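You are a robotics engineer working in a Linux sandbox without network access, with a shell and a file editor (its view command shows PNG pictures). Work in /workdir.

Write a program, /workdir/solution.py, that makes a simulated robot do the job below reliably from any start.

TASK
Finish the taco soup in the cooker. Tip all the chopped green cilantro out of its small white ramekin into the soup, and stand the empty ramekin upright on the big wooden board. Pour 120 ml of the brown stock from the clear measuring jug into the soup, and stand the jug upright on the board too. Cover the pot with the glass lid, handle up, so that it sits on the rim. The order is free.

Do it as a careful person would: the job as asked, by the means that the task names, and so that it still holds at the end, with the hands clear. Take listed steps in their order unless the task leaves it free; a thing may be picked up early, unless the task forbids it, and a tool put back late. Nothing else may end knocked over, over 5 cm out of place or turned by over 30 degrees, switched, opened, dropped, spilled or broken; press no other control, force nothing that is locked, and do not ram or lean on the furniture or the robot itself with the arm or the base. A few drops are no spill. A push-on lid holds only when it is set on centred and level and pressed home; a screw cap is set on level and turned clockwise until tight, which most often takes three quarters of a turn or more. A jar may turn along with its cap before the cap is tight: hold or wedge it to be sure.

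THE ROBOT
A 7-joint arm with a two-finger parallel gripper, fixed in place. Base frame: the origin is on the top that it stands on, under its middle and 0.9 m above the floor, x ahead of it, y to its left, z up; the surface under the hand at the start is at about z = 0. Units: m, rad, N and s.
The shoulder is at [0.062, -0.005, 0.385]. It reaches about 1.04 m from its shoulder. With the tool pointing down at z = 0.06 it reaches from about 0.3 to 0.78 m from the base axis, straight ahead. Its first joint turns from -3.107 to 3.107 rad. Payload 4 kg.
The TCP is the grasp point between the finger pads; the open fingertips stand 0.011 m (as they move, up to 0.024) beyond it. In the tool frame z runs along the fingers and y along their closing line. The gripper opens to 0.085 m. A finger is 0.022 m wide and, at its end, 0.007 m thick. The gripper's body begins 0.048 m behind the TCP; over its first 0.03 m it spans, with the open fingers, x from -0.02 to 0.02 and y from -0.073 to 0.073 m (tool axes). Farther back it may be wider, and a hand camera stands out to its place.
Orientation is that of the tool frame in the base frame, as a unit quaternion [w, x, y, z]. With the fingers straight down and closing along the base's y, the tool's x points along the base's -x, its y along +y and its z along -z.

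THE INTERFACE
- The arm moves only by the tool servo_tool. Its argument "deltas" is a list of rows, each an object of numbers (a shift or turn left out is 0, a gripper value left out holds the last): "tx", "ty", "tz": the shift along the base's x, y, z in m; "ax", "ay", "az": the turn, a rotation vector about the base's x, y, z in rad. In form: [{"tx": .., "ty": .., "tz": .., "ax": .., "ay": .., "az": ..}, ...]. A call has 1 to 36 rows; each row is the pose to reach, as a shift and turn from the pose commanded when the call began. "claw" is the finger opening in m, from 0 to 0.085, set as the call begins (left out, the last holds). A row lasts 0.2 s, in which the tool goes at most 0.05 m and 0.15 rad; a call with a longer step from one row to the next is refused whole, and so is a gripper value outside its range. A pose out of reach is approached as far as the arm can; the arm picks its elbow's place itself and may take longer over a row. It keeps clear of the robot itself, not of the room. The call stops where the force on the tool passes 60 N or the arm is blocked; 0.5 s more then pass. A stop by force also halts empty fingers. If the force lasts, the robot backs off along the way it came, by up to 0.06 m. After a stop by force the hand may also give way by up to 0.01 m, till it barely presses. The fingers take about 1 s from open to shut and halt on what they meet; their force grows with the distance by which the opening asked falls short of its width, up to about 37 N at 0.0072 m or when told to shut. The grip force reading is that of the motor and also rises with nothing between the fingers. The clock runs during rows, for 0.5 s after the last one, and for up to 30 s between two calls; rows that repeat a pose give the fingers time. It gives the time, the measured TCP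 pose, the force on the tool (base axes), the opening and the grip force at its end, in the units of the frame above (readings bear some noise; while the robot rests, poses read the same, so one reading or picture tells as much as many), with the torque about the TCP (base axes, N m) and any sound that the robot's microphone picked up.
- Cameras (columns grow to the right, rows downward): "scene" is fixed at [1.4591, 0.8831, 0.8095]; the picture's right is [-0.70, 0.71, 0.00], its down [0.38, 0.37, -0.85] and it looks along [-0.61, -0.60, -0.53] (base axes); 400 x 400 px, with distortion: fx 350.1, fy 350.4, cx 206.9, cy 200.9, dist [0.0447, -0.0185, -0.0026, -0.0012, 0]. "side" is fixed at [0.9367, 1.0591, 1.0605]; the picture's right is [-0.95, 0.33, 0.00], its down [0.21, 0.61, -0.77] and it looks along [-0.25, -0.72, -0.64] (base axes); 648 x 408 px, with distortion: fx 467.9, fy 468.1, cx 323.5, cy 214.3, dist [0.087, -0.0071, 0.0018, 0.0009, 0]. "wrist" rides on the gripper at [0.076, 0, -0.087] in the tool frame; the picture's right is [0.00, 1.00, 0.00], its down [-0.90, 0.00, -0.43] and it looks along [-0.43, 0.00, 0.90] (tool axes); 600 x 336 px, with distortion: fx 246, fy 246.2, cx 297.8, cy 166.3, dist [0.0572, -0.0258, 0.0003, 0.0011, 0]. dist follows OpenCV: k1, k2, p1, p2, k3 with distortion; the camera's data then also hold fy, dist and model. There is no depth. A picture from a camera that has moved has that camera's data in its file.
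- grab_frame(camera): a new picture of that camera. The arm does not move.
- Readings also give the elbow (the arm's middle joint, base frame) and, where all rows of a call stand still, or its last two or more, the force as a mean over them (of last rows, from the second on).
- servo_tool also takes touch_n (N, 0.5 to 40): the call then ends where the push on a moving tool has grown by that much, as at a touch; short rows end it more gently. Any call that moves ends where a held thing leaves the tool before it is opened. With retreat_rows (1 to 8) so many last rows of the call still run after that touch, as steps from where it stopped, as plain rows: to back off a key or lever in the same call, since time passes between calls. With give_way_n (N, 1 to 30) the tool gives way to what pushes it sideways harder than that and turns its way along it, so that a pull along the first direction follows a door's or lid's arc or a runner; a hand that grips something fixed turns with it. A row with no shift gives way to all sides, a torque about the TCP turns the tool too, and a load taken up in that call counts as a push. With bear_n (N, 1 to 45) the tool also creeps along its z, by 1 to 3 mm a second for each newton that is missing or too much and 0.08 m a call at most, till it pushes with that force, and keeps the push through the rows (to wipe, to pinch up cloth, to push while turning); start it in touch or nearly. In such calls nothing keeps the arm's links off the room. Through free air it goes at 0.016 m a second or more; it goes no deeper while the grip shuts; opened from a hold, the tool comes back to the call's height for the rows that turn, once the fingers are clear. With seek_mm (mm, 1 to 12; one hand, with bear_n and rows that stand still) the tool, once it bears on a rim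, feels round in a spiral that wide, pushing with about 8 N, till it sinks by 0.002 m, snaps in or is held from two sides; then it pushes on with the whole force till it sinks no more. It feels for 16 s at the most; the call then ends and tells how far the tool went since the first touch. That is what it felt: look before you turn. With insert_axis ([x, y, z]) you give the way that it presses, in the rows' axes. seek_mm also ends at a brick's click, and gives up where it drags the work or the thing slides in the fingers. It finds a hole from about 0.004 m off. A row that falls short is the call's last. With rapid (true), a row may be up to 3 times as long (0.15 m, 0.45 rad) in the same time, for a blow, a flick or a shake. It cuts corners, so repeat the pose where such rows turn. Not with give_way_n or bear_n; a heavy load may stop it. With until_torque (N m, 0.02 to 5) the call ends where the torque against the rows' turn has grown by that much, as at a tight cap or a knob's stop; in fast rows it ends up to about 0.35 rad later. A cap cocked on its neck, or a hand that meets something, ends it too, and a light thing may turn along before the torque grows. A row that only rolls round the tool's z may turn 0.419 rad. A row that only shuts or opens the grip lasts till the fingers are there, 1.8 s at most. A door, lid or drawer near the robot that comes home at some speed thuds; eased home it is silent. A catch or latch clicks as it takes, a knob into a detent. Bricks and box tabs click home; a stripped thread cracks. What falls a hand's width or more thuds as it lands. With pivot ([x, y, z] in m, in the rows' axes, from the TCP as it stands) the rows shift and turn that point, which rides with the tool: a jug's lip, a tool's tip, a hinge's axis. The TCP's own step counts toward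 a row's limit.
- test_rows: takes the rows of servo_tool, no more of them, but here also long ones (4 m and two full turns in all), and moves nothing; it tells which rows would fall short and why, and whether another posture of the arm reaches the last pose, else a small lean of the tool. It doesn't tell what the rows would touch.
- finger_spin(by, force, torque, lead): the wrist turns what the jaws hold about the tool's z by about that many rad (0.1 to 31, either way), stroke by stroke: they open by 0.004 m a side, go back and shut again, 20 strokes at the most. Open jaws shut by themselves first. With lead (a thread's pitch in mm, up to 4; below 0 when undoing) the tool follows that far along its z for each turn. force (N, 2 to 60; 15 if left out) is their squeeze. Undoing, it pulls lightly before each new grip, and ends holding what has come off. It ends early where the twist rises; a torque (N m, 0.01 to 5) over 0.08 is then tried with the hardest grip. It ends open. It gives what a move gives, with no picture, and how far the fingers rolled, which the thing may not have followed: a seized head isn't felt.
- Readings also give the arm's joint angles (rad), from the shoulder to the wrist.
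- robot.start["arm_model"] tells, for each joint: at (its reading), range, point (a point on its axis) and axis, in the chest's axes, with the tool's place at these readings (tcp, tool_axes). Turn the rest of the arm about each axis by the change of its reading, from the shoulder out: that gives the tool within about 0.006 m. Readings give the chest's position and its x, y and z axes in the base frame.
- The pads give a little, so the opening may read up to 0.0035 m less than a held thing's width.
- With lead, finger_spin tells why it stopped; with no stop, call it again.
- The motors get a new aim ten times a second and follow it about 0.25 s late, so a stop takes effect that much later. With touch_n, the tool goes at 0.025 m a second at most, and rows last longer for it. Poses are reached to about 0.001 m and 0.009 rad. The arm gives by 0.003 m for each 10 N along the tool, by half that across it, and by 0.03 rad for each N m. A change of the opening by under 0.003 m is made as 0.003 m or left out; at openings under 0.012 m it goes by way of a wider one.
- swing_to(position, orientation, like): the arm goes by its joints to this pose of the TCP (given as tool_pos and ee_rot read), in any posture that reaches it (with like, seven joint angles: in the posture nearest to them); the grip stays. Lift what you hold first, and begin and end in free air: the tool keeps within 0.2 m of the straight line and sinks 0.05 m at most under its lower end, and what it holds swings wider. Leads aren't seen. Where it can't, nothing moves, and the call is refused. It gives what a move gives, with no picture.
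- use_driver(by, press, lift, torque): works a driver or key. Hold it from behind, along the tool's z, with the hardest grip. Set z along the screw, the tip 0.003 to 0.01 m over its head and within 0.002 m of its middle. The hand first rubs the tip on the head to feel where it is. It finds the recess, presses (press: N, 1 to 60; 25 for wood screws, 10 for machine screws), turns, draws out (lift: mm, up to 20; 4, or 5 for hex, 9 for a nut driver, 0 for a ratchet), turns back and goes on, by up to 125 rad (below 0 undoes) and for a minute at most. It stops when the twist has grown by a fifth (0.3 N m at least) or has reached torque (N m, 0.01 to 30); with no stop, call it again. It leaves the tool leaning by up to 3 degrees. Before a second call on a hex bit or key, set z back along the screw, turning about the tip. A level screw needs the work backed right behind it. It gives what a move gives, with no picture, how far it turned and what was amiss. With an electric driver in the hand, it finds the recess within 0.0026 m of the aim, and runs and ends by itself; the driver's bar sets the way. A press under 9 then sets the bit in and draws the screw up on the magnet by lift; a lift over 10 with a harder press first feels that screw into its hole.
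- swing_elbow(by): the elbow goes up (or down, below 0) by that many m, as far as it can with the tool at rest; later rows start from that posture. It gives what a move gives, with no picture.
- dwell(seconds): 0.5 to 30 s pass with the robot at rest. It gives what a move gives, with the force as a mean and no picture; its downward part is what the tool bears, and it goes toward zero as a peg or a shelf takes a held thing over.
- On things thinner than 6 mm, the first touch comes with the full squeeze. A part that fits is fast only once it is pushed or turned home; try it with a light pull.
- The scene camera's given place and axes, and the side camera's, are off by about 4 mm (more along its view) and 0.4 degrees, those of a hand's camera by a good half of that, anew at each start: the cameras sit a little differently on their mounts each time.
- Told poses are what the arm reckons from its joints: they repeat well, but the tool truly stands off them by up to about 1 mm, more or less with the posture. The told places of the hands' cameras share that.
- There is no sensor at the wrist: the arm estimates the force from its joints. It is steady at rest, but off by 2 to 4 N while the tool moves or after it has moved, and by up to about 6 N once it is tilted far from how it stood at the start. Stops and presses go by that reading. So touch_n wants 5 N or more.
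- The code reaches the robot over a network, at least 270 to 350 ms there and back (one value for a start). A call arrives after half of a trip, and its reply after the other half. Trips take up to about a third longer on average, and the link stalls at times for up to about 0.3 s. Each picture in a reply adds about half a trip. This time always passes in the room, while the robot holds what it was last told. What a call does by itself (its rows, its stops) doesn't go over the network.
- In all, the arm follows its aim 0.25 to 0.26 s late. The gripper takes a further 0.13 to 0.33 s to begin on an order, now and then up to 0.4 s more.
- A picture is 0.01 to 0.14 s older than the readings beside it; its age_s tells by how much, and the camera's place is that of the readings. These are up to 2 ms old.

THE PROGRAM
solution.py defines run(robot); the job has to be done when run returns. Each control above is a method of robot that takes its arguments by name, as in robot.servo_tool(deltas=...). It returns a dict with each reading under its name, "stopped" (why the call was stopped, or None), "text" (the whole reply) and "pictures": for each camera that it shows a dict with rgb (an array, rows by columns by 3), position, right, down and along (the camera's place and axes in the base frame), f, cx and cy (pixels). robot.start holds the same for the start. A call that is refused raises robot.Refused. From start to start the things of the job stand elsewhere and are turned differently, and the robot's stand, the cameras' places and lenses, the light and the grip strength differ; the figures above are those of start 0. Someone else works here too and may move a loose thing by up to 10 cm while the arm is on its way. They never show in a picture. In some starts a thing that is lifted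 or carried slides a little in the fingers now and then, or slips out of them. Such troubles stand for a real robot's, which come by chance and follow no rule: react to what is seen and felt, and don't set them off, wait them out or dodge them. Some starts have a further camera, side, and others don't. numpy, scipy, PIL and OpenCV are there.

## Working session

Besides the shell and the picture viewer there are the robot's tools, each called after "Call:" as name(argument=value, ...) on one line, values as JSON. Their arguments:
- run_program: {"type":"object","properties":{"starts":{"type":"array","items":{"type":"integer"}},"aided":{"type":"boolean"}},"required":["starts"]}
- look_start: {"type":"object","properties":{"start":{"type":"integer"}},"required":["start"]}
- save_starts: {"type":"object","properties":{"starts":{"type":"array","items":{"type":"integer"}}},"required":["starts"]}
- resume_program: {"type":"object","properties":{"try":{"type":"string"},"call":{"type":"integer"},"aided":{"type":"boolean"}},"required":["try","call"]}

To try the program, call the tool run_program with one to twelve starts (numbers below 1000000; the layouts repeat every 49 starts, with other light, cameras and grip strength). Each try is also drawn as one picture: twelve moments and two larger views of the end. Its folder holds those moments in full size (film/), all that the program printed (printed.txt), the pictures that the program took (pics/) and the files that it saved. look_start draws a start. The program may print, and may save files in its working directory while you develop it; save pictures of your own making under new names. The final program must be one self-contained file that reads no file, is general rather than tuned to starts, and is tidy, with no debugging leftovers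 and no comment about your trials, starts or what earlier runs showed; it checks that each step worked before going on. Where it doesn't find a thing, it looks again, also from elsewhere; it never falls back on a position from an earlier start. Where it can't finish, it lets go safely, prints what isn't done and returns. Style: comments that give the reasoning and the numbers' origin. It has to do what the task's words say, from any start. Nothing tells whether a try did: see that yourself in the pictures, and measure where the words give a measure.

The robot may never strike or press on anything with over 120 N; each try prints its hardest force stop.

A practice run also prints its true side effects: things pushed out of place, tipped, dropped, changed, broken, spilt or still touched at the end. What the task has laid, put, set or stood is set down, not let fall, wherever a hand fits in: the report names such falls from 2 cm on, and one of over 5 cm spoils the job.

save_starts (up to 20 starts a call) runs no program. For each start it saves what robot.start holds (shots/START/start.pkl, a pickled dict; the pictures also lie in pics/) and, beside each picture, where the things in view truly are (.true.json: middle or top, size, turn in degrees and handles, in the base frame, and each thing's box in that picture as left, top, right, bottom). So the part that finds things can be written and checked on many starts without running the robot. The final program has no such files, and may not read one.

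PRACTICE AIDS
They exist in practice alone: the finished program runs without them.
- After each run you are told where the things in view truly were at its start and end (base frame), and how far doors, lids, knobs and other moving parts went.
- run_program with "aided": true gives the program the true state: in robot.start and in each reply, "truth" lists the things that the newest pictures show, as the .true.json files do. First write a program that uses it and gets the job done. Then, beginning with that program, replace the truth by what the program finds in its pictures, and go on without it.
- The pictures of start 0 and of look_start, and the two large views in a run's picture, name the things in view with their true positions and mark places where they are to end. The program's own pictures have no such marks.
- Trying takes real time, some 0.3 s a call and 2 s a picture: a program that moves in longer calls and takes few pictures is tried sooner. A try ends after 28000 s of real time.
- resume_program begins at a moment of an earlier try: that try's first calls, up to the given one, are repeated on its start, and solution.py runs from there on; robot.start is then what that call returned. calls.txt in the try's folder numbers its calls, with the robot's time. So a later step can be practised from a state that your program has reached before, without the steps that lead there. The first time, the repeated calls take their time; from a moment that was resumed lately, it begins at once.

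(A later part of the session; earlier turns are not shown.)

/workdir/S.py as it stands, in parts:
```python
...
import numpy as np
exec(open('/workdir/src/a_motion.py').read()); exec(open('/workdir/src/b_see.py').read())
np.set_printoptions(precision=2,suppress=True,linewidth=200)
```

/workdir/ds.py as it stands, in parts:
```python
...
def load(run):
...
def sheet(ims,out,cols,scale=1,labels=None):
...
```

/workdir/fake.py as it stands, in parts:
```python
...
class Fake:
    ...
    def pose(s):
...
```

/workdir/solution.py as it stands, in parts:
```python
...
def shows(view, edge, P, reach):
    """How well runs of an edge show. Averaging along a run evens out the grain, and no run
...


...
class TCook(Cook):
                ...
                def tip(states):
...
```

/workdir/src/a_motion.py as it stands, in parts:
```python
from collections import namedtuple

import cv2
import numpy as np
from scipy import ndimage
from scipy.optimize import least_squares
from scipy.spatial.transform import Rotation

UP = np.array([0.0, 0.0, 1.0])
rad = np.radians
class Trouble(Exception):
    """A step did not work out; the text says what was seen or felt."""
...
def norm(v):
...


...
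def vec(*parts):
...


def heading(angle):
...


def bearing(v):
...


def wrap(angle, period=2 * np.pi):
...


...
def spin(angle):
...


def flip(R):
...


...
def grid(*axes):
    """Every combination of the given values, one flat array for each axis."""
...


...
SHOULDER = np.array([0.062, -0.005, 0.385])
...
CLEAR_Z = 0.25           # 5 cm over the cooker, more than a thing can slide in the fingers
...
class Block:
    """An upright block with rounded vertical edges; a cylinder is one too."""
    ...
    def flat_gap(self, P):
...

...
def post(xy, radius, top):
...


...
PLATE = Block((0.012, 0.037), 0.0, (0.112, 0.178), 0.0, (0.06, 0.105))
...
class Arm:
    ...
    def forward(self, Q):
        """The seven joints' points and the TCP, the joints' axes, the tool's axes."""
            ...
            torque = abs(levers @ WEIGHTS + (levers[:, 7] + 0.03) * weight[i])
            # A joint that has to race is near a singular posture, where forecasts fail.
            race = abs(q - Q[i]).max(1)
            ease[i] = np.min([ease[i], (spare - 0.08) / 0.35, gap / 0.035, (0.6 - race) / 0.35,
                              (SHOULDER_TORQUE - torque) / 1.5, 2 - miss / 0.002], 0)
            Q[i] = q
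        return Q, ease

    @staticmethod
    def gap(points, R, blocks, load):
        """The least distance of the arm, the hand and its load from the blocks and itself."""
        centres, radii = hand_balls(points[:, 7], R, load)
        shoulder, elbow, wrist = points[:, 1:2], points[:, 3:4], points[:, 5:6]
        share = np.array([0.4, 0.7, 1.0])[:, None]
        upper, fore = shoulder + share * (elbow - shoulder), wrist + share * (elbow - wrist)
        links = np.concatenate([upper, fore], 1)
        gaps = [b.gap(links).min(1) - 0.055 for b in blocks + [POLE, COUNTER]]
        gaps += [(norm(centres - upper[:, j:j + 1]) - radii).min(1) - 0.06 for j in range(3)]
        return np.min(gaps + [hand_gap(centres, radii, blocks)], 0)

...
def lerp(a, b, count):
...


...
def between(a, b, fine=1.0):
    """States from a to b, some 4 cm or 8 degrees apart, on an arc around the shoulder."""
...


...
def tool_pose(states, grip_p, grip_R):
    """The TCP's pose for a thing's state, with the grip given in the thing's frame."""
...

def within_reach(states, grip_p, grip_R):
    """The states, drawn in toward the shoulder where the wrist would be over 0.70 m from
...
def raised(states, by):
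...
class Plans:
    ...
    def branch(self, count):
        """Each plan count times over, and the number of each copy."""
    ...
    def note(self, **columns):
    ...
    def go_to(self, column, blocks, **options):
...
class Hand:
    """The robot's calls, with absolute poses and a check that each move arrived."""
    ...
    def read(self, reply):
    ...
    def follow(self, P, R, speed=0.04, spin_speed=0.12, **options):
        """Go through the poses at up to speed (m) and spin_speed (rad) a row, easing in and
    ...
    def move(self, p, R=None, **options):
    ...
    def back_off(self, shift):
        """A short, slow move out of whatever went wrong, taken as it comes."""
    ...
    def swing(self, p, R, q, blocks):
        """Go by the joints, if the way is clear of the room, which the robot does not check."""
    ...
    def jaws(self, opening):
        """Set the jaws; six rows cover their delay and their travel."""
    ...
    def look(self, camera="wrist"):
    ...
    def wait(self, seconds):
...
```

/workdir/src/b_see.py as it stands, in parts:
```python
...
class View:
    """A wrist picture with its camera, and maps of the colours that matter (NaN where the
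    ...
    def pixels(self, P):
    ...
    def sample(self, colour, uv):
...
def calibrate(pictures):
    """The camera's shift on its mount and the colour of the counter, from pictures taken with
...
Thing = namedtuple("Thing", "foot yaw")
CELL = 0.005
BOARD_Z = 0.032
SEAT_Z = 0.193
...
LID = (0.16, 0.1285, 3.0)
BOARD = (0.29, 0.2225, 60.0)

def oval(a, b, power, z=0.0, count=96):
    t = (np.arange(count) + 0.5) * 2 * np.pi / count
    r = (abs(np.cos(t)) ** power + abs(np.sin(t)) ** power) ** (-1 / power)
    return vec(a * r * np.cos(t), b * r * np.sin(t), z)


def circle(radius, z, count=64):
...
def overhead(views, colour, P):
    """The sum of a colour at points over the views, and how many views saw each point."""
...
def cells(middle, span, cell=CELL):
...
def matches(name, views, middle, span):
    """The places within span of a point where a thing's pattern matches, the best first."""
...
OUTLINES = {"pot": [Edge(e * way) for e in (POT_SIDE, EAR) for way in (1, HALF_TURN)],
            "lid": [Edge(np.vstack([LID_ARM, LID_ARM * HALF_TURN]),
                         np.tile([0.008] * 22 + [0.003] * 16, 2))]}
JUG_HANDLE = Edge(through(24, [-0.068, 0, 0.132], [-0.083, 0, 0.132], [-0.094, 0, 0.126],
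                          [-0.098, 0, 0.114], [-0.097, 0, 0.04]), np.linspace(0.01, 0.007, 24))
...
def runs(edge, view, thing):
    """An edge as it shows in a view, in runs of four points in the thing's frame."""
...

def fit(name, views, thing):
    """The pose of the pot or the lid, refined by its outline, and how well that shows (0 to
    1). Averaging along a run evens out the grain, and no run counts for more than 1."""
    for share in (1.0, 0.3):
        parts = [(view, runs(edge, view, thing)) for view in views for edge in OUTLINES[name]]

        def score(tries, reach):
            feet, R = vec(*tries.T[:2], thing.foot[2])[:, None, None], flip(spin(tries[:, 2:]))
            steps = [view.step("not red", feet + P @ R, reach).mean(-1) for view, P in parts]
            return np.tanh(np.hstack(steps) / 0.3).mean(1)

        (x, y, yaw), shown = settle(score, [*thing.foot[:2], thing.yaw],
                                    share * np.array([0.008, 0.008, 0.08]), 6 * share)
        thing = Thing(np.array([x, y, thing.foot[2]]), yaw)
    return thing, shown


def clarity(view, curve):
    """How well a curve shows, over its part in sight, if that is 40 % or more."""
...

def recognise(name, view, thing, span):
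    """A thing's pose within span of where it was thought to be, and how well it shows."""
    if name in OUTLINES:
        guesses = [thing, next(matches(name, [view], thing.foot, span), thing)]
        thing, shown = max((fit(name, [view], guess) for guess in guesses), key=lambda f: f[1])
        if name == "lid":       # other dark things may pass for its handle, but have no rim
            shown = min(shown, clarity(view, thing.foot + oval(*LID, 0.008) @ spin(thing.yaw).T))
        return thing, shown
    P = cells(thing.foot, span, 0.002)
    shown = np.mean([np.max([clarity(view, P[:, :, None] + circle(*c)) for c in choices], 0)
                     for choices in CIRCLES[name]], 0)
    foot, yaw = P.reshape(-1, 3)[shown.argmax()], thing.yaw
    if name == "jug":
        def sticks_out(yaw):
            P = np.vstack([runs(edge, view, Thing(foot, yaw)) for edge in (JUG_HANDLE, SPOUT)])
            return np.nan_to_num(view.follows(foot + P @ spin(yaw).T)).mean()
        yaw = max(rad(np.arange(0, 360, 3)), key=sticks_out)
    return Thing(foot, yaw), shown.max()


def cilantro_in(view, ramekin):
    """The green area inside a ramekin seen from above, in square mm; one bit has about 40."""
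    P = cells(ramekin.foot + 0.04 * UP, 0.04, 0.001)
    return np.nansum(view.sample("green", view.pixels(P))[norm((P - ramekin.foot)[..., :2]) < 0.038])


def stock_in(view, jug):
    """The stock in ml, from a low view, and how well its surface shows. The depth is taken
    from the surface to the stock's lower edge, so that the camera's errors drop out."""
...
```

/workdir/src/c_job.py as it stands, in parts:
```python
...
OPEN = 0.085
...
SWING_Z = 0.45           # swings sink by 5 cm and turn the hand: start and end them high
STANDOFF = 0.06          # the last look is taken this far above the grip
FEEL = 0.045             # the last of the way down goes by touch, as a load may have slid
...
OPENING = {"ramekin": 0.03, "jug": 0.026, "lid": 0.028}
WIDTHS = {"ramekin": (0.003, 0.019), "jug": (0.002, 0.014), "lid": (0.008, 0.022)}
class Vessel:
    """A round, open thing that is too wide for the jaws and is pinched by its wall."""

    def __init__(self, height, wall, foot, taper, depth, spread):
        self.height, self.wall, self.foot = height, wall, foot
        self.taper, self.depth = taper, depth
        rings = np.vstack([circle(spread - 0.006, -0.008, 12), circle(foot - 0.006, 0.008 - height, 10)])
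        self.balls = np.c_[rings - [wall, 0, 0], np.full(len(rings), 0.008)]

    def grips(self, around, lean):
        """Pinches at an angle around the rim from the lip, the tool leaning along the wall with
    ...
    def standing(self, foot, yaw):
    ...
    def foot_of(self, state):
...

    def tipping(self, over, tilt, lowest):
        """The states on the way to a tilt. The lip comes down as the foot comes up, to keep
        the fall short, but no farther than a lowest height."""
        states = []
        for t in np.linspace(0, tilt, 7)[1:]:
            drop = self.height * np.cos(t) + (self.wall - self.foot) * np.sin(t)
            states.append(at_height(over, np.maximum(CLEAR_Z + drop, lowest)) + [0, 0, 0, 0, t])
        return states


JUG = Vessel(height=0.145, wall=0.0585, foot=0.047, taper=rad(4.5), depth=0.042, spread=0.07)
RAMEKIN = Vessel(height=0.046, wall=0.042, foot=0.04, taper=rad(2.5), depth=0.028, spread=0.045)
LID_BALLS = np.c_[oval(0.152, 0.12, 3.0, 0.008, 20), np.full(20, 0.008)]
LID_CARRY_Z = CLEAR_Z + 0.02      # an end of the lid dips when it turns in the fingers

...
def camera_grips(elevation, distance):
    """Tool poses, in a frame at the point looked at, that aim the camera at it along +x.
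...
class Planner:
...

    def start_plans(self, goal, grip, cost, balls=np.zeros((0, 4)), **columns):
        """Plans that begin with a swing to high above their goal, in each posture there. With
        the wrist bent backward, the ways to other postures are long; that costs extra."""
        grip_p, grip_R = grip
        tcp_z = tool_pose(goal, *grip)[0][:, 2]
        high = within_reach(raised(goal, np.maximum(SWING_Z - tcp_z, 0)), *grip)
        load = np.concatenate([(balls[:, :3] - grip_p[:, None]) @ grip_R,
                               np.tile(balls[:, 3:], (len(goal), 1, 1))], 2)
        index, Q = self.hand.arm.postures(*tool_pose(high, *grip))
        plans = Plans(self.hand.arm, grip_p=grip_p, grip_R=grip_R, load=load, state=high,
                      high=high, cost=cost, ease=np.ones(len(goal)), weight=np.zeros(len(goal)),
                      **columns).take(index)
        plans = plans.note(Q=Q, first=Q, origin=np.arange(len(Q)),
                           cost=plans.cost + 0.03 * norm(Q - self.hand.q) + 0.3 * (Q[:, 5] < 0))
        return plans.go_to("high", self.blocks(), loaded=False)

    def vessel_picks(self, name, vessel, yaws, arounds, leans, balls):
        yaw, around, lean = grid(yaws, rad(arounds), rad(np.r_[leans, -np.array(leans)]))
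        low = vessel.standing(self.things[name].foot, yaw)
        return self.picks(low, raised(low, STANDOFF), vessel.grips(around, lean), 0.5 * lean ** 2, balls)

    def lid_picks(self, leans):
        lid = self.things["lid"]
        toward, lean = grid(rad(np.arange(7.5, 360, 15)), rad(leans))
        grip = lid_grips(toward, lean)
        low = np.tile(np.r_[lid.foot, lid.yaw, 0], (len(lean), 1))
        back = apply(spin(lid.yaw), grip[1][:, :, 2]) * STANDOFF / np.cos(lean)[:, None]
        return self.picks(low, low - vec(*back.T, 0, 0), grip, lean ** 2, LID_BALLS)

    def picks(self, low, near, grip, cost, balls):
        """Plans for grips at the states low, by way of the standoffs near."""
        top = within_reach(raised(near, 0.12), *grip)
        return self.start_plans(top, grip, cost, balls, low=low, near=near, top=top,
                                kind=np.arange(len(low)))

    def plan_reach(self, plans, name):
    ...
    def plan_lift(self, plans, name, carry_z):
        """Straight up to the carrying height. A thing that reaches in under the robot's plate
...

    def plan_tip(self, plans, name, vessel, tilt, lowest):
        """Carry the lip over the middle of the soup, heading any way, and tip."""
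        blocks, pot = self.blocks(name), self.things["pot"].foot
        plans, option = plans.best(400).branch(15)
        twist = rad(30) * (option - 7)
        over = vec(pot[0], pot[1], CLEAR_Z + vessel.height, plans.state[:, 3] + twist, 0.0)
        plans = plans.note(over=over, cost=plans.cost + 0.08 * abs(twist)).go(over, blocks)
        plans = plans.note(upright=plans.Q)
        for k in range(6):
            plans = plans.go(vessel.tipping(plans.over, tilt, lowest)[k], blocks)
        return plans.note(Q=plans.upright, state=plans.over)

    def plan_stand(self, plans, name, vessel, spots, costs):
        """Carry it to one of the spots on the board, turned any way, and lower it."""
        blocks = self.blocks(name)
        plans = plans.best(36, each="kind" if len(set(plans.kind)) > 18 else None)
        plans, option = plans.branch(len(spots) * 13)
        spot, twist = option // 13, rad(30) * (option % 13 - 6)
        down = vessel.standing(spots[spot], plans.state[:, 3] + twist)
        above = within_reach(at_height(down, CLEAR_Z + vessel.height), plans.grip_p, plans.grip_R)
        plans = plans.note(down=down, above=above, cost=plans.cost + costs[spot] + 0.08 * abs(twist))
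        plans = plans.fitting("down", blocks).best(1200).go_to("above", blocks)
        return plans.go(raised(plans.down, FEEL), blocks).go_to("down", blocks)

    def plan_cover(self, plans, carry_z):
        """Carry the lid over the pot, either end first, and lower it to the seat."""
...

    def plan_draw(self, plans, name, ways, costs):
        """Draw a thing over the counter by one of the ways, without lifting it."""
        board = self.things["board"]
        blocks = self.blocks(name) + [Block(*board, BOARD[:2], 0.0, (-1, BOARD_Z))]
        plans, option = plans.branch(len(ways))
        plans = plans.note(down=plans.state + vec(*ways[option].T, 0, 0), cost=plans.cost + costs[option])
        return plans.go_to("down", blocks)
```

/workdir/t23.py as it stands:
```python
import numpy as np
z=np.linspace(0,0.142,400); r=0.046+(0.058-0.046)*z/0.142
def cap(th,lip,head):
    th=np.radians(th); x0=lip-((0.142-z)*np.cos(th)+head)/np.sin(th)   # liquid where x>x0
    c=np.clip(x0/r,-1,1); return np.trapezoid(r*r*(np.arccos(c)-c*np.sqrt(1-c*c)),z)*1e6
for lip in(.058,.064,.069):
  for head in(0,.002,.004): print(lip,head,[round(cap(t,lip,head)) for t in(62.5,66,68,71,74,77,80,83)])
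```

```bash
cd /workdir && python3 - <<'E'
import json,glob
for n in (0,1,25,26):
    T={}
    for f in glob.glob(f'shots/{n}/pics/*.true.json'):
        for t in json.load(open(f))['things']: T[t['name']]=t
    print(n,[(k,[round(x,2) for x in t['centre'][:2]],t['foot_top_z'][1]) if 'centre' in t else k for k,t in T.items()])
E
python3 t23.py
```

```text
0 [('cilantro ramekin', [0.59, 0.1], 0.046), ('cooker pot', [0.55, -0.15], 0.2), ('wooden board', [1.03, -0.04], 0.032), ('measuring jug', [0.9, 0.36], 0.145), ('glass lid', [0.05, 0.39], 0.081), 'cooker pot rim']
1 [('cilantro ramekin', [0.77, 0.26], 0.046), ('cooker pot', [0.6, 0.5], 0.2), ('wooden board', [0.12, 0.39], 0.032), ('measuring jug', [0.53, -0.04], 0.145), ('glass lid', [0.9, 0.02], 0.081), 'cooker pot rim', ('fluted teaspoon', [0.34, 0.35], 0.045), ('cilantro leaf', [0.14, 0.3], 0.04)]
25 [('cilantro ramekin', [0.53, -0.22], 0.046), ('cooker pot', [0.71, 0.0], 0.2), ('wooden board', [0.29, 0.26], 0.032), ('measuring jug', [0.15, -0.26], 0.145), ('glass lid', [0.69, -0.66], 0.081), 'cooker pot rim']
26 [('cilantro ramekin', [0.26, -0.78], 0.046), ('cooker pot', [0.5, -0.6], 0.2), ('wooden board', [0.39, -0.12], 0.032), ('measuring jug', [-0.0, -0.25], 0.145), ('glass lid', [-0.02, -0.84], 0.081), 'cooker pot rim']
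0.058 0 [311, 242, 205, 154, 108, 68, 34, 9]
0.058 0.002 [338, 268, 230, 177, 128, 86, 49, 20]
0.058 0.004 [366, 294, 255, 200, 150, 105, 66, 33]
0.064 0 [245, 180, 146, 100, 61, 29, 7, 0]
0.064 0.002 [269, 201, 166, 118, 75, 40, 14, 0]
0.064 0.004 [294, 224, 187, 137, 92, 54, 23, 3]
0.069 0 [196, 135, 105, 65, 33, 10, 0, 0]
0.069 0.002 [217, 154, 122, 79, 43, 17, 2, 0]
0.069 0.004 [240, 174, 140, 94, 55, 25, 5, 0]
```

```bash
cd /workdir && python3 - <<'E'
import cv2,glob,ds
ims=[cv2.imread(glob.glob(f'shots/{n}/pics/*scene.png')[0])[:,:,::-1] for n in (0,1,25,26,2,5)]
ds.sheet(ims,'v/a.png',3,1.1,[0,1,25,26,2,5])
E
```

```text
(no output)
```

View /workdir/v/a.png

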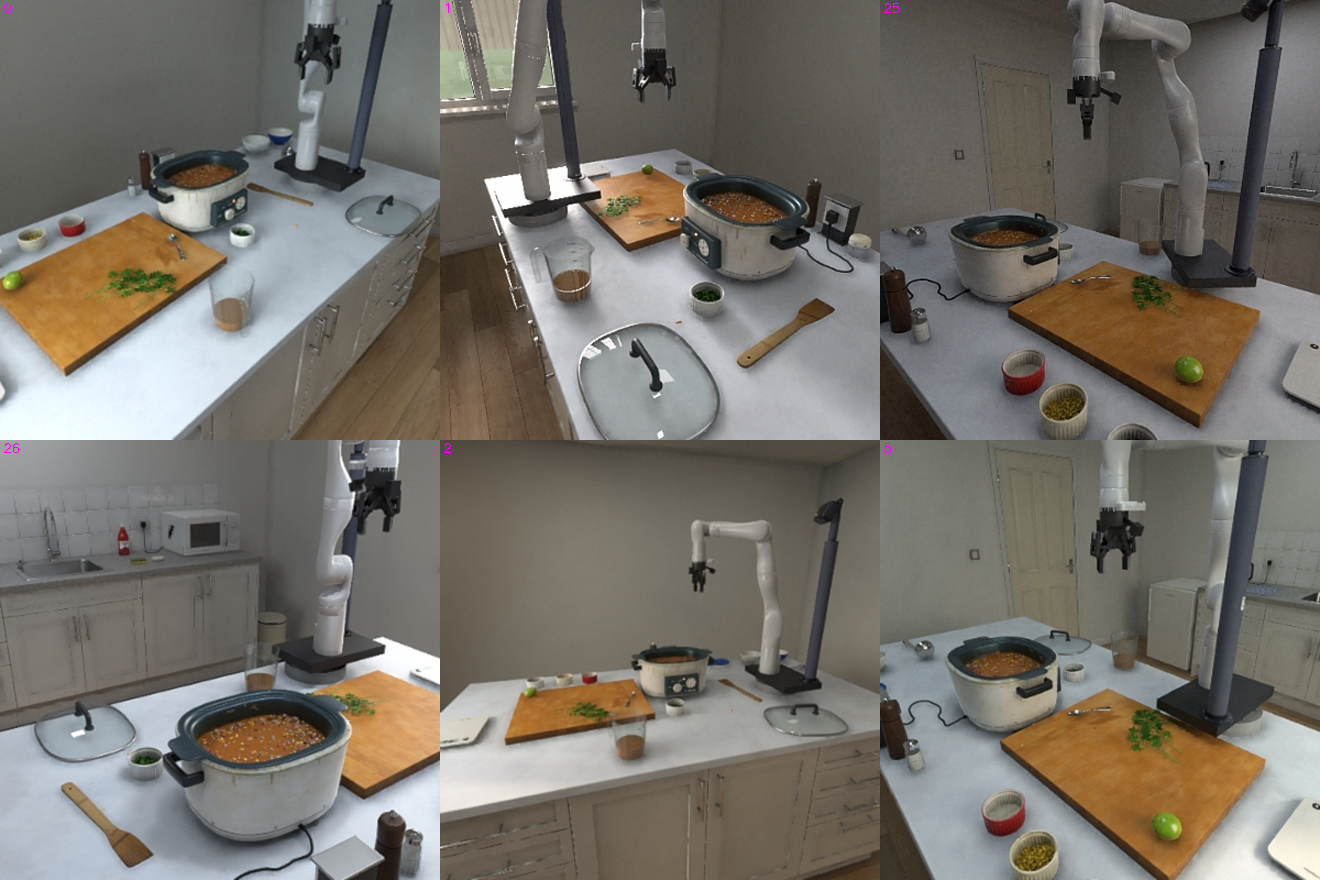

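```bash
cd /workdir && cp src/d_cook.py src/d_cook_014.py && cp src/c_job.py src/c_job_014.py && cp src/b_see.py src/b_see_ctx4.py && python3 - <<'E'
import re
def sub(f,a,b):
    s=open(f).read(); assert s.count(a)==1,(f,a,s.count(a)); open(f,'w').write(s.replace(a,b))
f='src/a_motion.py'
sub(f,"from collections import namedtuple\n","from collections import namedtuple\nfrom itertools import islice\n")
sub(f,"from scipy.optimize import least_squares\n","")
f='src/b_see.py'
sub(f,'''def recognise(name, view, thing, span):
    """A thing's pose within span of where it was thought to be, and how well it shows."""
    if name in OUTLINES:
        guesses = [thing, next(matches(name, [view], thing.foot, span), thing)]
        thing, shown = max((fit(name, [view], guess) for guess in guesses), key=lambda f: f[1])
        if name == "lid":       # other dark things may pass for its handle, but have no rim
            shown = min(shown, clarity(view, thing.foot + oval(*LID, 0.008) @ spin(thing.yaw).T))
        return thing, shown
    P = cells(thing.foot, span, 0.002)
''','''def recognise(name, view, thing):
    """A thing's pose close to where it was thought to be, and how well it shows there."""
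    if name in OUTLINES:
        thing, shown = fit(name, view, thing)
        if name == "lid" and not on_pot(thing):     # other dark things have no such rim
            shown = min(shown, clarity(view, thing.foot + oval(*LID, 0.008) @ spin(thing.yaw).T))
        return thing, shown
    P = cells(thing.foot, 0.036, 0.0015)
''')
sub(f,'''    return Thing(foot, yaw), shown.max()
''','''    return Thing(foot, yaw), shown.max()


def search(name, view, thing):
    """Like recognise, but also where the thing may have been moved to, 10 cm and a bit."""
    if name == "lid" and on_pot(thing):      # over the soup, its pattern does not show
        guesses = [Thing(thing.foot + step, thing.yaw) for step in circle(0.018, 0.0, 8)]
    else:
        guesses = list(islice(matches(name, [view], thing.foot, 0.13), 2))
    return max((recognise(name, view, guess) for guess in [thing] + guesses), key=lambda f: f[1])
''')
sub(f,'''def fit(name, views, thing):''','''def fit(name, view, thing):''')
sub(f,'''        parts = [(view, runs(edge, view, thing)) for view in views for edge in OUTLINES[name]]
''','''        P = np.vstack([runs(edge, view, thing) for edge in OUTLINES[name]])
''')
sub(f,'''            steps = [view.step("not red", feet + P @ R, reach).mean(-1) for view, P in parts]
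            return np.tanh(np.hstack(steps) / 0.3).mean(1)
''','''            return np.tanh(view.step("not red", feet + P @ R, reach).mean(-1) / 0.3).mean(1)
''')
sub(f,'''def oval(a, b, power''','''def on_pot(lid):
    return lid.foot[2] > SEAT_Z / 2


def oval(a, b, power''')
f='src/c_job.py'
sub(f,'''    def __init__(self, height, wall, foot, taper, depth, spread):
        self.height, self.wall, self.foot = height, wall, foot
        self.taper, self.depth = taper, depth
        rings = np.vstack([circle(spread - 0.006, -0.008, 12), circle(foot - 0.006, 0.008 - height, 10)])
        self.balls = np.c_[rings - [wall, 0, 0], np.full(len(rings), 0.008)]
''','''    def __init__(self, height, wall, foot, taper, depth, past, lowest, handle=np.zeros((0, 3))):
        self.height, self.wall, self.foot = height, wall, foot
        self.taper, self.depth, self.past, self.lowest = taper, depth, past, lowest
        self.points = np.vstack([circle(wall, -0.008, 12), circle(foot - 0.006, 0.008 - height, 10),
                                 handle - height * UP])

    def outline(self, yaw):
        """Its outermost points in the frame of the lip, for each yaw that it has there."""
        return self.points @ flip(spin(yaw)) - [self.wall, 0, 0]
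''')
sub(f,'''    def tipping(self, over, tilt, lowest):''','''    def tipping(self, over, tilt):''')
sub(f,'''np.maximum(CLEAR_Z + drop, lowest))''','''max(CLEAR_Z + drop, self.lowest))''')
sub(f,'''JUG = Vessel(height=0.145, wall=0.0585, foot=0.047, taper=rad(4.5), depth=0.042, spread=0.07)
RAMEKIN = Vessel(height=0.046, wall=0.042, foot=0.04, taper=rad(2.5), depth=0.028, spread=0.045)
LID_BALLS = np.c_[oval(0.152, 0.12, 3.0, 0.008, 20), np.full(20, 0.008)]
''','''# The jug's lip goes past the middle of the soup, so that a dribble down its wall lands in the
# pot too. The upturned ramekin stays high, as the hand then hangs beside and under it.
VESSELS = {"jug": Vessel(height=0.145, wall=0.0585, foot=0.047, taper=rad(4.5), depth=0.042,
                         past=0.03, lowest=0.0, handle=JUG_HANDLE.points[[4, 10, 16, 23]] * [1.05, 1, 1]),
           "ramekin": Vessel(height=0.046, wall=0.042, foot=0.04, taper=rad(2.5), depth=0.028,
                             past=-0.015, lowest=0.33)}
LID_RIM = oval(0.152, 0.12, 3.0, 0.008, 20)
''')
sub(f,'''    def start_plans(self, goal, grip, cost, balls=np.zeros((0, 4)), **columns):''','''    def start_plans(self, goal, grip, cost, outline=np.zeros((0, 3)), **columns):''')
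sub(f,'''        load = np.concatenate([(balls[:, :3] - grip_p[:, None]) @ grip_R,
                               np.tile(balls[:, 3:], (len(goal), 1, 1))], 2)
''','''        load = vec(*np.moveaxis((outline - grip_p[:, None]) @ grip_R, -1, 0), 0.008)
''')
sub(f,'''    def vessel_picks(self, name, vessel, yaws, arounds, leans, balls):
        yaw, around, lean = grid(yaws, rad(arounds), rad(np.r_[leans, -np.array(leans)]))
        low = vessel.standing(self.things[name].foot, yaw)
        return self.picks(low, raised(low, STANDOFF), vessel.grips(around, lean), 0.5 * lean ** 2, balls)
''','''    def vessel_picks(self, name, lips, arounds, leans):
        """Grips for a lip at each of some angles from the spout; all angles in degrees."""
        vessel, thing = VESSELS[name], self.things[name]
        lip, around, lean = grid(rad(lips), rad(arounds), rad(np.r_[leans, -np.array(leans)]))
        low = vessel.standing(thing.foot, thing.yaw + lip)
        return self.picks(low, raised(low, STANDOFF), vessel.grips(around, lean), 0.5 * lean ** 2,
                          vessel.outline(-lip))
''')
sub(f,"grip, lean ** 2, LID_BALLS)","grip, lean ** 2, LID_RIM)")
sub(f,"def picks(self, low, near, grip, cost, balls):","def picks(self, low, near, grip, cost, outline):")
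sub(f,"return self.start_plans(top, grip, cost, balls, low","return self.start_plans(top, grip, cost, outline, low")
sub(f,'''    def plan_tip(self, plans, name, vessel, tilt, lowest):
        """Carry the lip over the middle of the soup, heading any way, and tip."""
        blocks, pot = self.blocks(name), self.things["pot"].foot
        plans, option = plans.best(400).branch(15)
        twist = rad(30) * (option - 7)
        over = vec(pot[0], pot[1], CLEAR_Z + vessel.height, plans.state[:, 3] + twist, 0.0)
''','''    def plan_tip(self, plans, name, tilt):
        """Carry the lip over the soup, heading any way, and tip. The hand stays over whatever
        stands around the cooker, of which a pepper mill is the tallest at 0.15 m."""
        vessel, pot = VESSELS[name], self.things["pot"].foot
        blocks = self.blocks(name) + [post(pot, 0.42, 0.15)]
        plans, option = plans.best(400).branch(15)
        twist = rad(30) * (option - 7)
        yaw = plans.state[:, 3] + twist
        over = vec(*(pot + vessel.past * heading(yaw)).T[:2], CLEAR_Z + vessel.height, yaw, 0.0)
''')
sub(f,"vessel.tipping(plans.over, tilt, lowest)[k]","vessel.tipping(plans.over, tilt)[k]")
sub(f,'''    def plan_stand(self, plans, name, vessel, spots, costs):
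        """Carry it to one of the spots on the board, turned any way, and lower it."""
        blocks = self.blocks(name)
''','''    def plan_stand(self, plans, name, spots, costs):
        """Carry it to one of the spots on the board, turned any way, and lower it."""
        vessel, blocks = VESSELS[name], self.blocks(name)
''')
E
cat > src/d_cook.py <<'E'


# ---------------------------------------------------------------------- the job

BASE = SHOULDER * [1, 1, 0]
DOSE = 120.0             # ml
ROUNDS = 8               # of looking and acting, for each step
HERB_TILT = rad(160)
# What stays in the jug (ml) when the hand tips it sideways by so many degrees.
STAYS, TILTS = [70, 110, 150, 190, 230], [81.4, 77.6, 74.5, 71.7, 69.2]
# Close views: the height aimed at, the least score that counts as seen, and elevations
# (degrees) with distances, best first.
CLOSE = {"pot": (0.19, 0.35, [(90, 0.36), (78, 0.36), (102, 0.36), (65, 0.36), (115, 0.36)]),
         "lid": (0.04, 0.35, [(85, 0.33), (72, 0.33), (60, 0.33)]),
         "jug": (0.06, 0.6, [(88, 0.3), (76, 0.3), (65, 0.3)]),
         "ramekin": (0.04, 0.8, [(85, 0.28), (72, 0.28), (60, 0.28)])}
WIDE = [(85, 0.55), (72, 0.55), (60, 0.55)]
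LOW = [(152, 0.25), (152, 0.3), (145, 0.27)]
ALL_ROUND = rad(np.arange(0, 360, 15))


def apart(yaws, yaw, degrees):
    """The headings that differ from one by more than an angle."""
    return yaws[abs(wrap(yaws - yaw)) > rad(degrees)]


class Cook(Planner):
    def __init__(self, robot):
        super().__init__(Hand(robot))
        self.held = self.grip = self.state = None
        self.mount, self.overview = (), []
        self.full, self.tips, self.pours, self.seatings = None, 0, 0, 0

    # .................................................................... moving

    def rise(self):
        """Take the empty hand up to where it may swing."""
        hand = self.hand
        if hand.p[2] < SWING_Z - 0.01:
            hand.move(within_reach(np.r_[hand.p[:2], SWING_Z, 0, 0], np.zeros(3), hand.R)[:3])

    def enter(self, plans):
        """Swing to the start of the best plan that the robot accepts. Failing that, go by way
        of the plain posture, hand down and elbow up, and turn that toward the goal."""
        hand = self.hand
        self.rise()
        plans = plans.best(8, each="origin")
        for azimuth in (None, hand.q[0], (hand.q[0] + plans.first[0, 0]) / 2, plans.first[0, 0]):
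            if azimuth is not None:
                q = np.array([azimuth, 0.2, 0.0, 1.2, 0.0, 1.74, hand.q[6]])
                points, _, axes = hand.arm.forward(q[None])
                hand.swing(points[0, 7], axes[0], q, self.blocks())
            for i in range(len(plans)):
                plan = plans.take([i])
                self.grip, self.state = (plan.grip_p[0], plan.grip_R[0]), plan.high[0]
                if hand.swing(*tool_pose(self.state, *self.grip), plan.first[0], self.blocks()):
                    return plan.note(Q=hand.q[None], state=plan.high, ease=np.ones(1),
                                     weight=np.zeros(1))
        raise Trouble("the arm finds no way to the starting posture")

    def carry(self, *goals, **options):
        """Move the gripped thing (or its stand-in, with the hand empty) through the goals."""
        ends = [self.state, *goals]
        path = np.vstack([between(a, b, fine=2) for a, b in zip(ends, ends[1:])])
        self.state = goals[-1]
        arrived = self.hand.follow(*tool_pose(path, *self.grip), **options)
        if self.held and not self.holding():
            raise Trouble(f"the {self.held} has left the fingers")
        return arrived

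    def holding(self):
        low, high = WIDTHS[self.held]
        return low < self.hand.width < high

    def take(self, name, picks, errand):
        """Go for the best of the picks that the errand (a function that takes plans further)
        can be run with, look once more from the standoff, and grip."""
        plan = self.enter(errand(self.plan_reach(picks, name)))
        try:
            plan = errand(self.plan_reach(plan, name)).best(1)
        except NoWay:
            raise Trouble("the swing ended in a posture that does not suit the plan") from None
        self.carry(plan.top[0], plan.near[0])
        shift = self.last_look(name)
        self.hand.jaws(OPENING[name])
        if not self.carry(plan.near[0] + shift, plan.low[0] + shift, touch_n=12):
            raise Trouble(f"the fingers met the {name} on the way in")
        self.hand.jaws(0.0)
        self.held, self.hand.trail = name, []
        if not self.holding():
            raise Trouble(f"the jaws shut to {self.hand.width:.3f} m, which is not the {name}")
        return plan

    def lift_off(self, plan):
        """Lift by a centimetre, from where a poor grip does no harm."""
        if norm((plan.out - plan.low)[0, :2]) > 0:
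            self.carry(plan.out[0], speed=0.015)
        self.hand.trail = [(self.hand.p, self.hand.R)]
        self.carry(raised(plan.out[0], 0.008), speed=0.005)

    def let_go(self):
        """Open, and draw the fingers off the wall upward, or off the bar along themselves."""
        hand, name, self.held = self.hand, self.held, None
        hand.jaws(OPENING[name])
        hand.back_off(STANDOFF * (hand.R[:, 2] / hand.R[2, 2] if name == "lid" else UP))

    def set_down(self, plan, *by_way_of):
        down = plan.down[0]
        self.carry(*by_way_of, raised(down, min(FEEL, (by_way_of[-1] - down)[2])))
        if self.carry(raised(down, -0.014), touch_n=8):
            raise Trouble(f"the {self.held} finds nothing to stand on")
        self.let_go()

    def recover(self):
        """After trouble: take what is still held back the way it came, set it down, and get
        the hand clear. If that way is barred, lower it by touch where it is."""
        hand = self.hand
        if not self.held:
            hand.back_off(STANDOFF * UP)
            return
        try:
            if self.holding() and hand.trail:
                p, R = hand.trail[0]
                way = [pose for pose in hand.trail[::-1] if pose[0][2] > p[2] + FEEL]
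                if way:
                    hand.follow(*zip(*way), speed=0.03)
                hand.move(p - 0.012 * UP, R, touch_n=8)
        except Trouble:
            if self.holding():
                hand.move(hand.p * [1, 1, 0], touch_n=8)
        finally:
            self.let_go()

    # ................................................................... looking

    def aim(self, target, views, yaws=ALL_ROUND):
        """A picture of a point, with open jaws, from the first view (elevation in degrees,
        distance) that the arm manages with ease at one of the headings."""
        yaw, rank = grid(yaws, np.arange(len(views)))
        elevation, distance = np.array(views)[rank].T
        goal = vec(*target, yaw, 0.0)
        plans = self.start_plans(goal, camera_grips(rad(elevation), distance), 0.3 * rank, view=goal)
        plan = self.enter(plans.go_to("view", self.blocks(), loaded=False))
        if self.hand.width < OPEN - 0.002:
            self.hand.jaws(OPEN)
        if plan.view[0, 2] != plan.high[0, 2] or norm((plan.view - plan.high)[0, :2]):
            self.carry(plan.view[0])
        return self.hand.look()

    def look_at(self, *where):
        return View(self.aim(*where), *self.mount)

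    def survey(self):
        """Picture the counter in an arc around the robot; a later survey takes other places."""
        azimuths = rad(np.arange(-100, 101, 40) if self.overview else np.arange(-80, 81, 40))
        azimuths = azimuths[::-1] if self.hand.p[1] > 0 else azimuths
        pictures = [self.aim(BASE + 0.55 * heading(a), [(75, 0.73), (80, 0.7)], a + rad([0, -10, 10]))
                    for a in azimuths]
        self.mount = calibrate(pictures)
        self.overview = [View(picture, *self.mount) for picture in pictures]

    def likely(self, name):
        """The places in the survey that may be a thing, the likeliest first."""
        def free(thing):
            taken = self.blocks(name, "lid", "jug", "ramekin") + [PLATE]
            return (norm(thing.foot - BASE) < 1.25
                    and min(block.flat_gap(thing.foot) for block in taken) > 0.02)

        found = filter(free, matches(name, self.overview, BASE + [0.4, 0, 0], 1.05))
        return [self.resting(thing) for thing in islice(found, 4)]

    def resting(self, thing):
        """The thing at the height of the board, if it is over that."""
        return Thing(thing.foot + BOARD_Z * UP * self.over_board(thing, 0.0), thing.yaw)

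    def over_board(self, thing, margin=0.04):
        return "board" in self.things and self.board().flat_gap(thing.foot) < -margin

    def board(self):
        return Block(*self.things["board"], BOARD[:2], 0.0, (-1, BOARD_Z))

    def guesses(self, name):
        yield self.things[name]
        yield from self.likely(name)
        self.survey()
        yield from self.likely(name)

    def study(self, name):
        """A close view of a thing, which brings its pose up to date. Each place that it may be
        at is seen from two sides before the next is tried."""
        height, enough, views = CLOSE[name]
        for guess in self.guesses(name):
            yaws = ALL_ROUND
            for _ in range(2):
                try:
                    view = self.look_at(guess.foot + height * UP, views, yaws)
                except NoWay:
                    break
                found, shown = search(name, view, guess)
                if shown < enough:
                    yaws = apart(yaws, self.state[3], 50)
                    continue
                self.things[name], off = found, norm(found.foot - guess.foot)
                if off < 0.04:
                    return view
                guess = found
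        raise Trouble(f"the {name} is nowhere to be seen")

    def last_look(self, name):
        """From the standoff: the shift that the grip needs, as long as the thing hasn't moved."""
        old = self.things[name]
        new, shown = recognise(name, View(self.hand.look(), *self.mount), old)
        turned = name == "lid" and abs(new.yaw - old.yaw) > 0.06
        if shown < 0.7 * CLOSE[name][1] or norm(new.foot - old.foot) > 0.009 or turned:
            raise Trouble(f"the {name} is no longer where it was")
        return np.r_[0.7 * (new.foot - old.foot), 0, 0]

    def pinpoint_pot(self):
        """A second view with the camera rolled half a turn: in the mean its errors cancel."""
        self.study("pot")
        first, (height, enough, views) = self.things["pot"], CLOSE["pot"]
        try:
            view = self.look_at(first.foot + height * UP, views, apart(ALL_ROUND, self.state[3], 125))
        except NoWay:
            return
        second, shown = recognise("pot", view, first)
        if shown > enough:
            self.things["pot"] = Thing((first.foot + second.foot) / 2, (first.yaw + second.yaw) / 2)

    def measure(self):
        """The stock in the standing jug in ml, from three sides, none behind the handle."""
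        jug, amounts = self.things["jug"], []
        yaws = apart(ALL_ROUND, jug.yaw + np.pi, 30)
        while len(amounts) < 3 and len(yaws):
            try:
                view = self.look_at(jug.foot + 0.05 * UP, LOW, yaws)
            except NoWay:
                break
            yaws = apart(yaws, self.state[3], 20)
            amount, shown = stock_in(view, jug)
            if shown > 0.4:
                amounts.append(amount)
        if not amounts:
            raise Trouble("the stock's level does not show")
        return np.median(amounts)

    def free_spots(self, name):
        """Places on bare wood with room for a vessel, and a cost for each: the less room and the
        farther from the middle of the arm's range, the more."""
        board = self.things["board"]
        view = self.look_at(board.foot, WIDE)
        P = cells(board.foot + BOARD_Z * UP, 0.38)
        total, seen = overhead(self.overview + [view], "brown", P)
        fresh = view.sample("brown", view.pixels(P))
        wood = np.where(np.isfinite(fresh), fresh, total / np.maximum(seen, 1)) > 0.5
        bare = ndimage.binary_closing(wood, np.ones((3, 3)))      # crumbs do not count
        bare |= norm(P - self.things[name].foot) < 0.075
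        bare &= self.board().flat_gap(P) < 0
        room = ndimage.distance_transform_edt(bare) * CELL
        for block in self.blocks(name) + [PLATE]:
            room = np.minimum(room, block.flat_gap(P) - 0.015)
        P, room = P[::2, ::2][room[::2, ::2] > 0.055], room[::2, ::2][room[::2, ::2] > 0.055]
        if not len(P):
            raise Trouble("no free place on the board")
        far = abs(norm(P - BASE) - 0.55)
        cost = 15 * np.maximum(0.085 - room, 0) + 0.5 * far + 6 * np.maximum(far - 0.28, 0)
        if name == "ramekin" and not self.over_board(self.things["jug"]):
            # Leave a good place for the jug.
            cost += (cost + 45 * np.maximum(0.145 - norm(P[:, None] - P), 0)).min(1)
        left, keep = np.argsort(cost), []
        while len(left) and len(keep) < 30:
            keep.append(left[0])
            left = left[norm(P[left] - P[left[0]]) > 0.025]
        return P[keep], cost[keep] - cost.min()

    # .................................................................. errands

    def draw_nearer(self, name, picks, footprint):
        """Draw a thing that is too far out for a sound grip over bare counter toward the robot."""
        foot, yaw = self.things[name]
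        reach, swerve = grid([0.6, 0.64, 0.68], rad(np.arange(-15, 16, 5)))
        ways = BASE + reach[:, None] * heading(bearing(foot - BASE) + swerve) - foot
        view = self.look_at(foot + ways.mean(0), WIDE)
        swept = foot + lerp(0 * ways, ways, 8)[:, :, None] + footprint @ spin(yaw).T
        clutter = 1 - np.nan_to_num(view.sample("pale", view.pixels(swept)), nan=0.7)
        costs = 20 * clutter.mean((1, 2)) + norm(ways)
        best = np.argsort(costs)[:6]
        blocks = self.blocks(name) + [self.board()]
        plan = self.take(name, picks(), lambda p: self.plan_draw(p, ways[best], costs[best], blocks))
        self.carry(raised(plan.down[0], 0.002), speed=0.015)
        self.carry(raised(plan.down[0], -0.002), touch_n=8)
        self.let_go()
        self.things[name] = Thing(foot + (plan.down - plan.low)[0, :3], yaw)

    def tip_and_stand(self, name, picks, spots, tilt, tip):
        """Take a vessel, tip it over the soup (unless the tilt is 0), and stand it on the board."""
        vessel = VESSELS[name]

        def errand(plans):
            plans = self.plan_lift(plans, name, CLEAR_Z + vessel.height)
            return self.plan_stand(self.plan_tip(plans, name, tilt) if tilt else plans, name, *spots)

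        plan = self.take(name, picks, errand)
        self.lift_off(plan)
        way = [plan.passing[0], plan.up[0]]
        if tilt:
            self.carry(*way, plan.over[0])
            trail, states = list(self.hand.trail), vessel.tipping(plan.over[0], tilt)
            tip(states)
            self.carry(*states[-2::-1], plan.over[0])
            self.hand.trail, way = trail, []
        self.set_down(plan, *way, plan.above[0])
        yaw = self.things[name].yaw + plan.down[0, 3] - plan.low[0, 3]
        self.things[name] = Thing(vessel.foot_of(plan.down[0]), yaw)

    def shake_out(self, states):
        self.carry(*states, spin_speed=0.1)
        jolt = states[-1] + [0, 0, 0.02, 0, -0.1]
        self.carry(jolt, states[-1], jolt, states[-1], speed=0.048, spin_speed=0.145)
        self.tips += 1

    def pour(self, states):
        """Briskly up to where the stock nears the lip, then slowly, and wait for it to stop."""
        self.carry(*states[:-1], spin_speed=0.1)
        self.carry(states[-1], spin_speed=0.018)
        self.hand.wait(6.0)
        self.pours += 1

    def move_lid(self, leans):
        again = on_pot(self.things["lid"])
        carry_z = SEAT_Z + 0.025 if again else LID_CARRY_Z
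        plan = self.take("lid", self.lid_picks(leans),
                         lambda plans: self.plan_cover(self.plan_lift(plans, "lid", carry_z), carry_z))
        self.lift_off(plan)
        self.set_down(plan, plan.passing[0], plan.up[0], plan.above[0])
        self.things["lid"] = Thing(plan.down[0, :3], plan.down[0, 3])
        self.seatings += 1

    # .................................................................... steps
    # Each one looks first, gives True if it sees its work done, and otherwise acts.

    def find_things(self):
        self.survey()
        for name in ("pot", "board", "ramekin", "jug", "lid"):
            found = self.likely(name)
            if not found:
                raise Trouble(f"the {name} is nowhere to be seen")
            self.things[name] = found[0]
        for name in ("pot", "lid", "jug"):
            self.study(name)
        return True

    def add_cilantro(self):
        left = cilantro_in(self.study("ramekin"), self.things["ramekin"])
        empty = left < (20 if self.tips < 3 else 120)
        if empty and self.over_board(self.things["ramekin"]):
            return True
        spots = self.free_spots("ramekin")
        picks = self.vessel_picks("ramekin", np.arange(0, 360, 30), [-150, -120, -90, 90, 120, 150], [25, 40, 52])
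        self.tip_and_stand("ramekin", picks, spots, 0 if empty else HERB_TILT, self.shake_out)
        return False

    def add_stock(self):
        self.study("jug")
        now = self.measure()
        self.full = self.full or now
        dosed = self.full - now > DOSE - 12 or self.pours > 2
        if dosed and self.over_board(self.things["jug"]):
            return True
        self.study("pot")
        spots = self.free_spots("jug")
        tilt = 0 if dosed else rad(np.interp(self.full - DOSE, STAYS, TILTS))
        try:
            picks = self.vessel_picks("jug", [-130, -110, -90, -70, -50, 50, 70, 90, 110, 130], [180], [1, 12, 22, 30])
            self.tip_and_stand("jug", picks, spots, tilt, self.pour)
        except NoWay:
            self.draw_nearer("jug", lambda: self.vessel_picks("jug", [0], [-135, -115, -95, -75, -55, 55, 75, 95, 115, 135], [1, 15, 30, 42, 52]),
                             circle(0.07, 0, 24))
        return False

    def cover_pot(self):
        if not on_pot(self.things["lid"]):
            self.pinpoint_pot()
        view = self.study("lid")
        lid = self.things["lid"]
        if on_pot(lid):
            pot, shown = search("pot", view, self.things["pot"])
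            if shown < CLOSE["pot"][1]:
                raise Trouble("the pot's rim does not show around the lid")
            self.things["pot"] = pot
            if norm((lid.foot - pot.foot)[:2]) < (0.003 if self.seatings < 3 else 0.005):
                return True
        try:
            self.move_lid([1, 10, 20])
        except NoWay:
            if on_pot(lid):
                self.move_lid([30, 40])
            else:
                self.draw_nearer("lid", lambda: self.lid_picks([20, 32, 44, 54]), LID_RIM * 1.15)
        return False

    def achieve(self, step):
        """Repeat a step until it sees its work done, recovering from each trouble."""
        for _ in range(ROUNDS):
            try:
                if step():
                    return True
            except (Trouble, self.hand.robot.Refused) as trouble:
                print(f"{step.__name__}: {trouble}")
                self.recover()
        return False


def run(robot):
    cook = Cook(robot)
    undone = {cook.add_cilantro: "the cilantro tipped in and its ramekin stood on the board",
              cook.add_stock: f"{DOSE:.0f} ml of stock poured in and the jug stood on the board",
              cook.cover_pot: "the lid seated on the pot"}
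    try:
        if cook.achieve(cook.find_things):
            for step in list(undone):
                if cook.achieve(step):
                    del undone[step]
        cook.rise()
    except (Trouble, robot.Refused) as trouble:
        print(f"Giving up: {trouble}")
    for what in undone.values():
        print(f"Not done: {what}")
E
python3 - <<'E'
def sub(f,a,b):
    s=open(f).read(); assert s.count(a)==1,(f,a,s.count(a)); open(f,'w').write(s.replace(a,b))
sub('/workdir/src/c_job.py','''    def plan_draw(self, plans, name, ways, costs):
        """Draw a thing over the counter by one of the ways, without lifting it."""
        board = self.things["board"]
        blocks = self.blocks(name) + [Block(*board, BOARD[:2], 0.0, (-1, BOARD_Z))]
''','''    @staticmethod
    def plan_draw(plans, ways, costs, blocks):
        """Draw a thing over the counter by one of the ways, without lifting it."""
''')
E
cat > build.sh <<'E'
#!/bin/bash
# build.sh [dev]: concatenate the sources; with dev, add the logging wrapper
cd /workdir; cat src/a_motion.py src/b_see.py src/c_job.py src/d_cook.py > solution.py
for f in "$@"; do cat src/$f.py >> solution.py; done
E
chmod +x build.sh
```

```text
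(no output)
```

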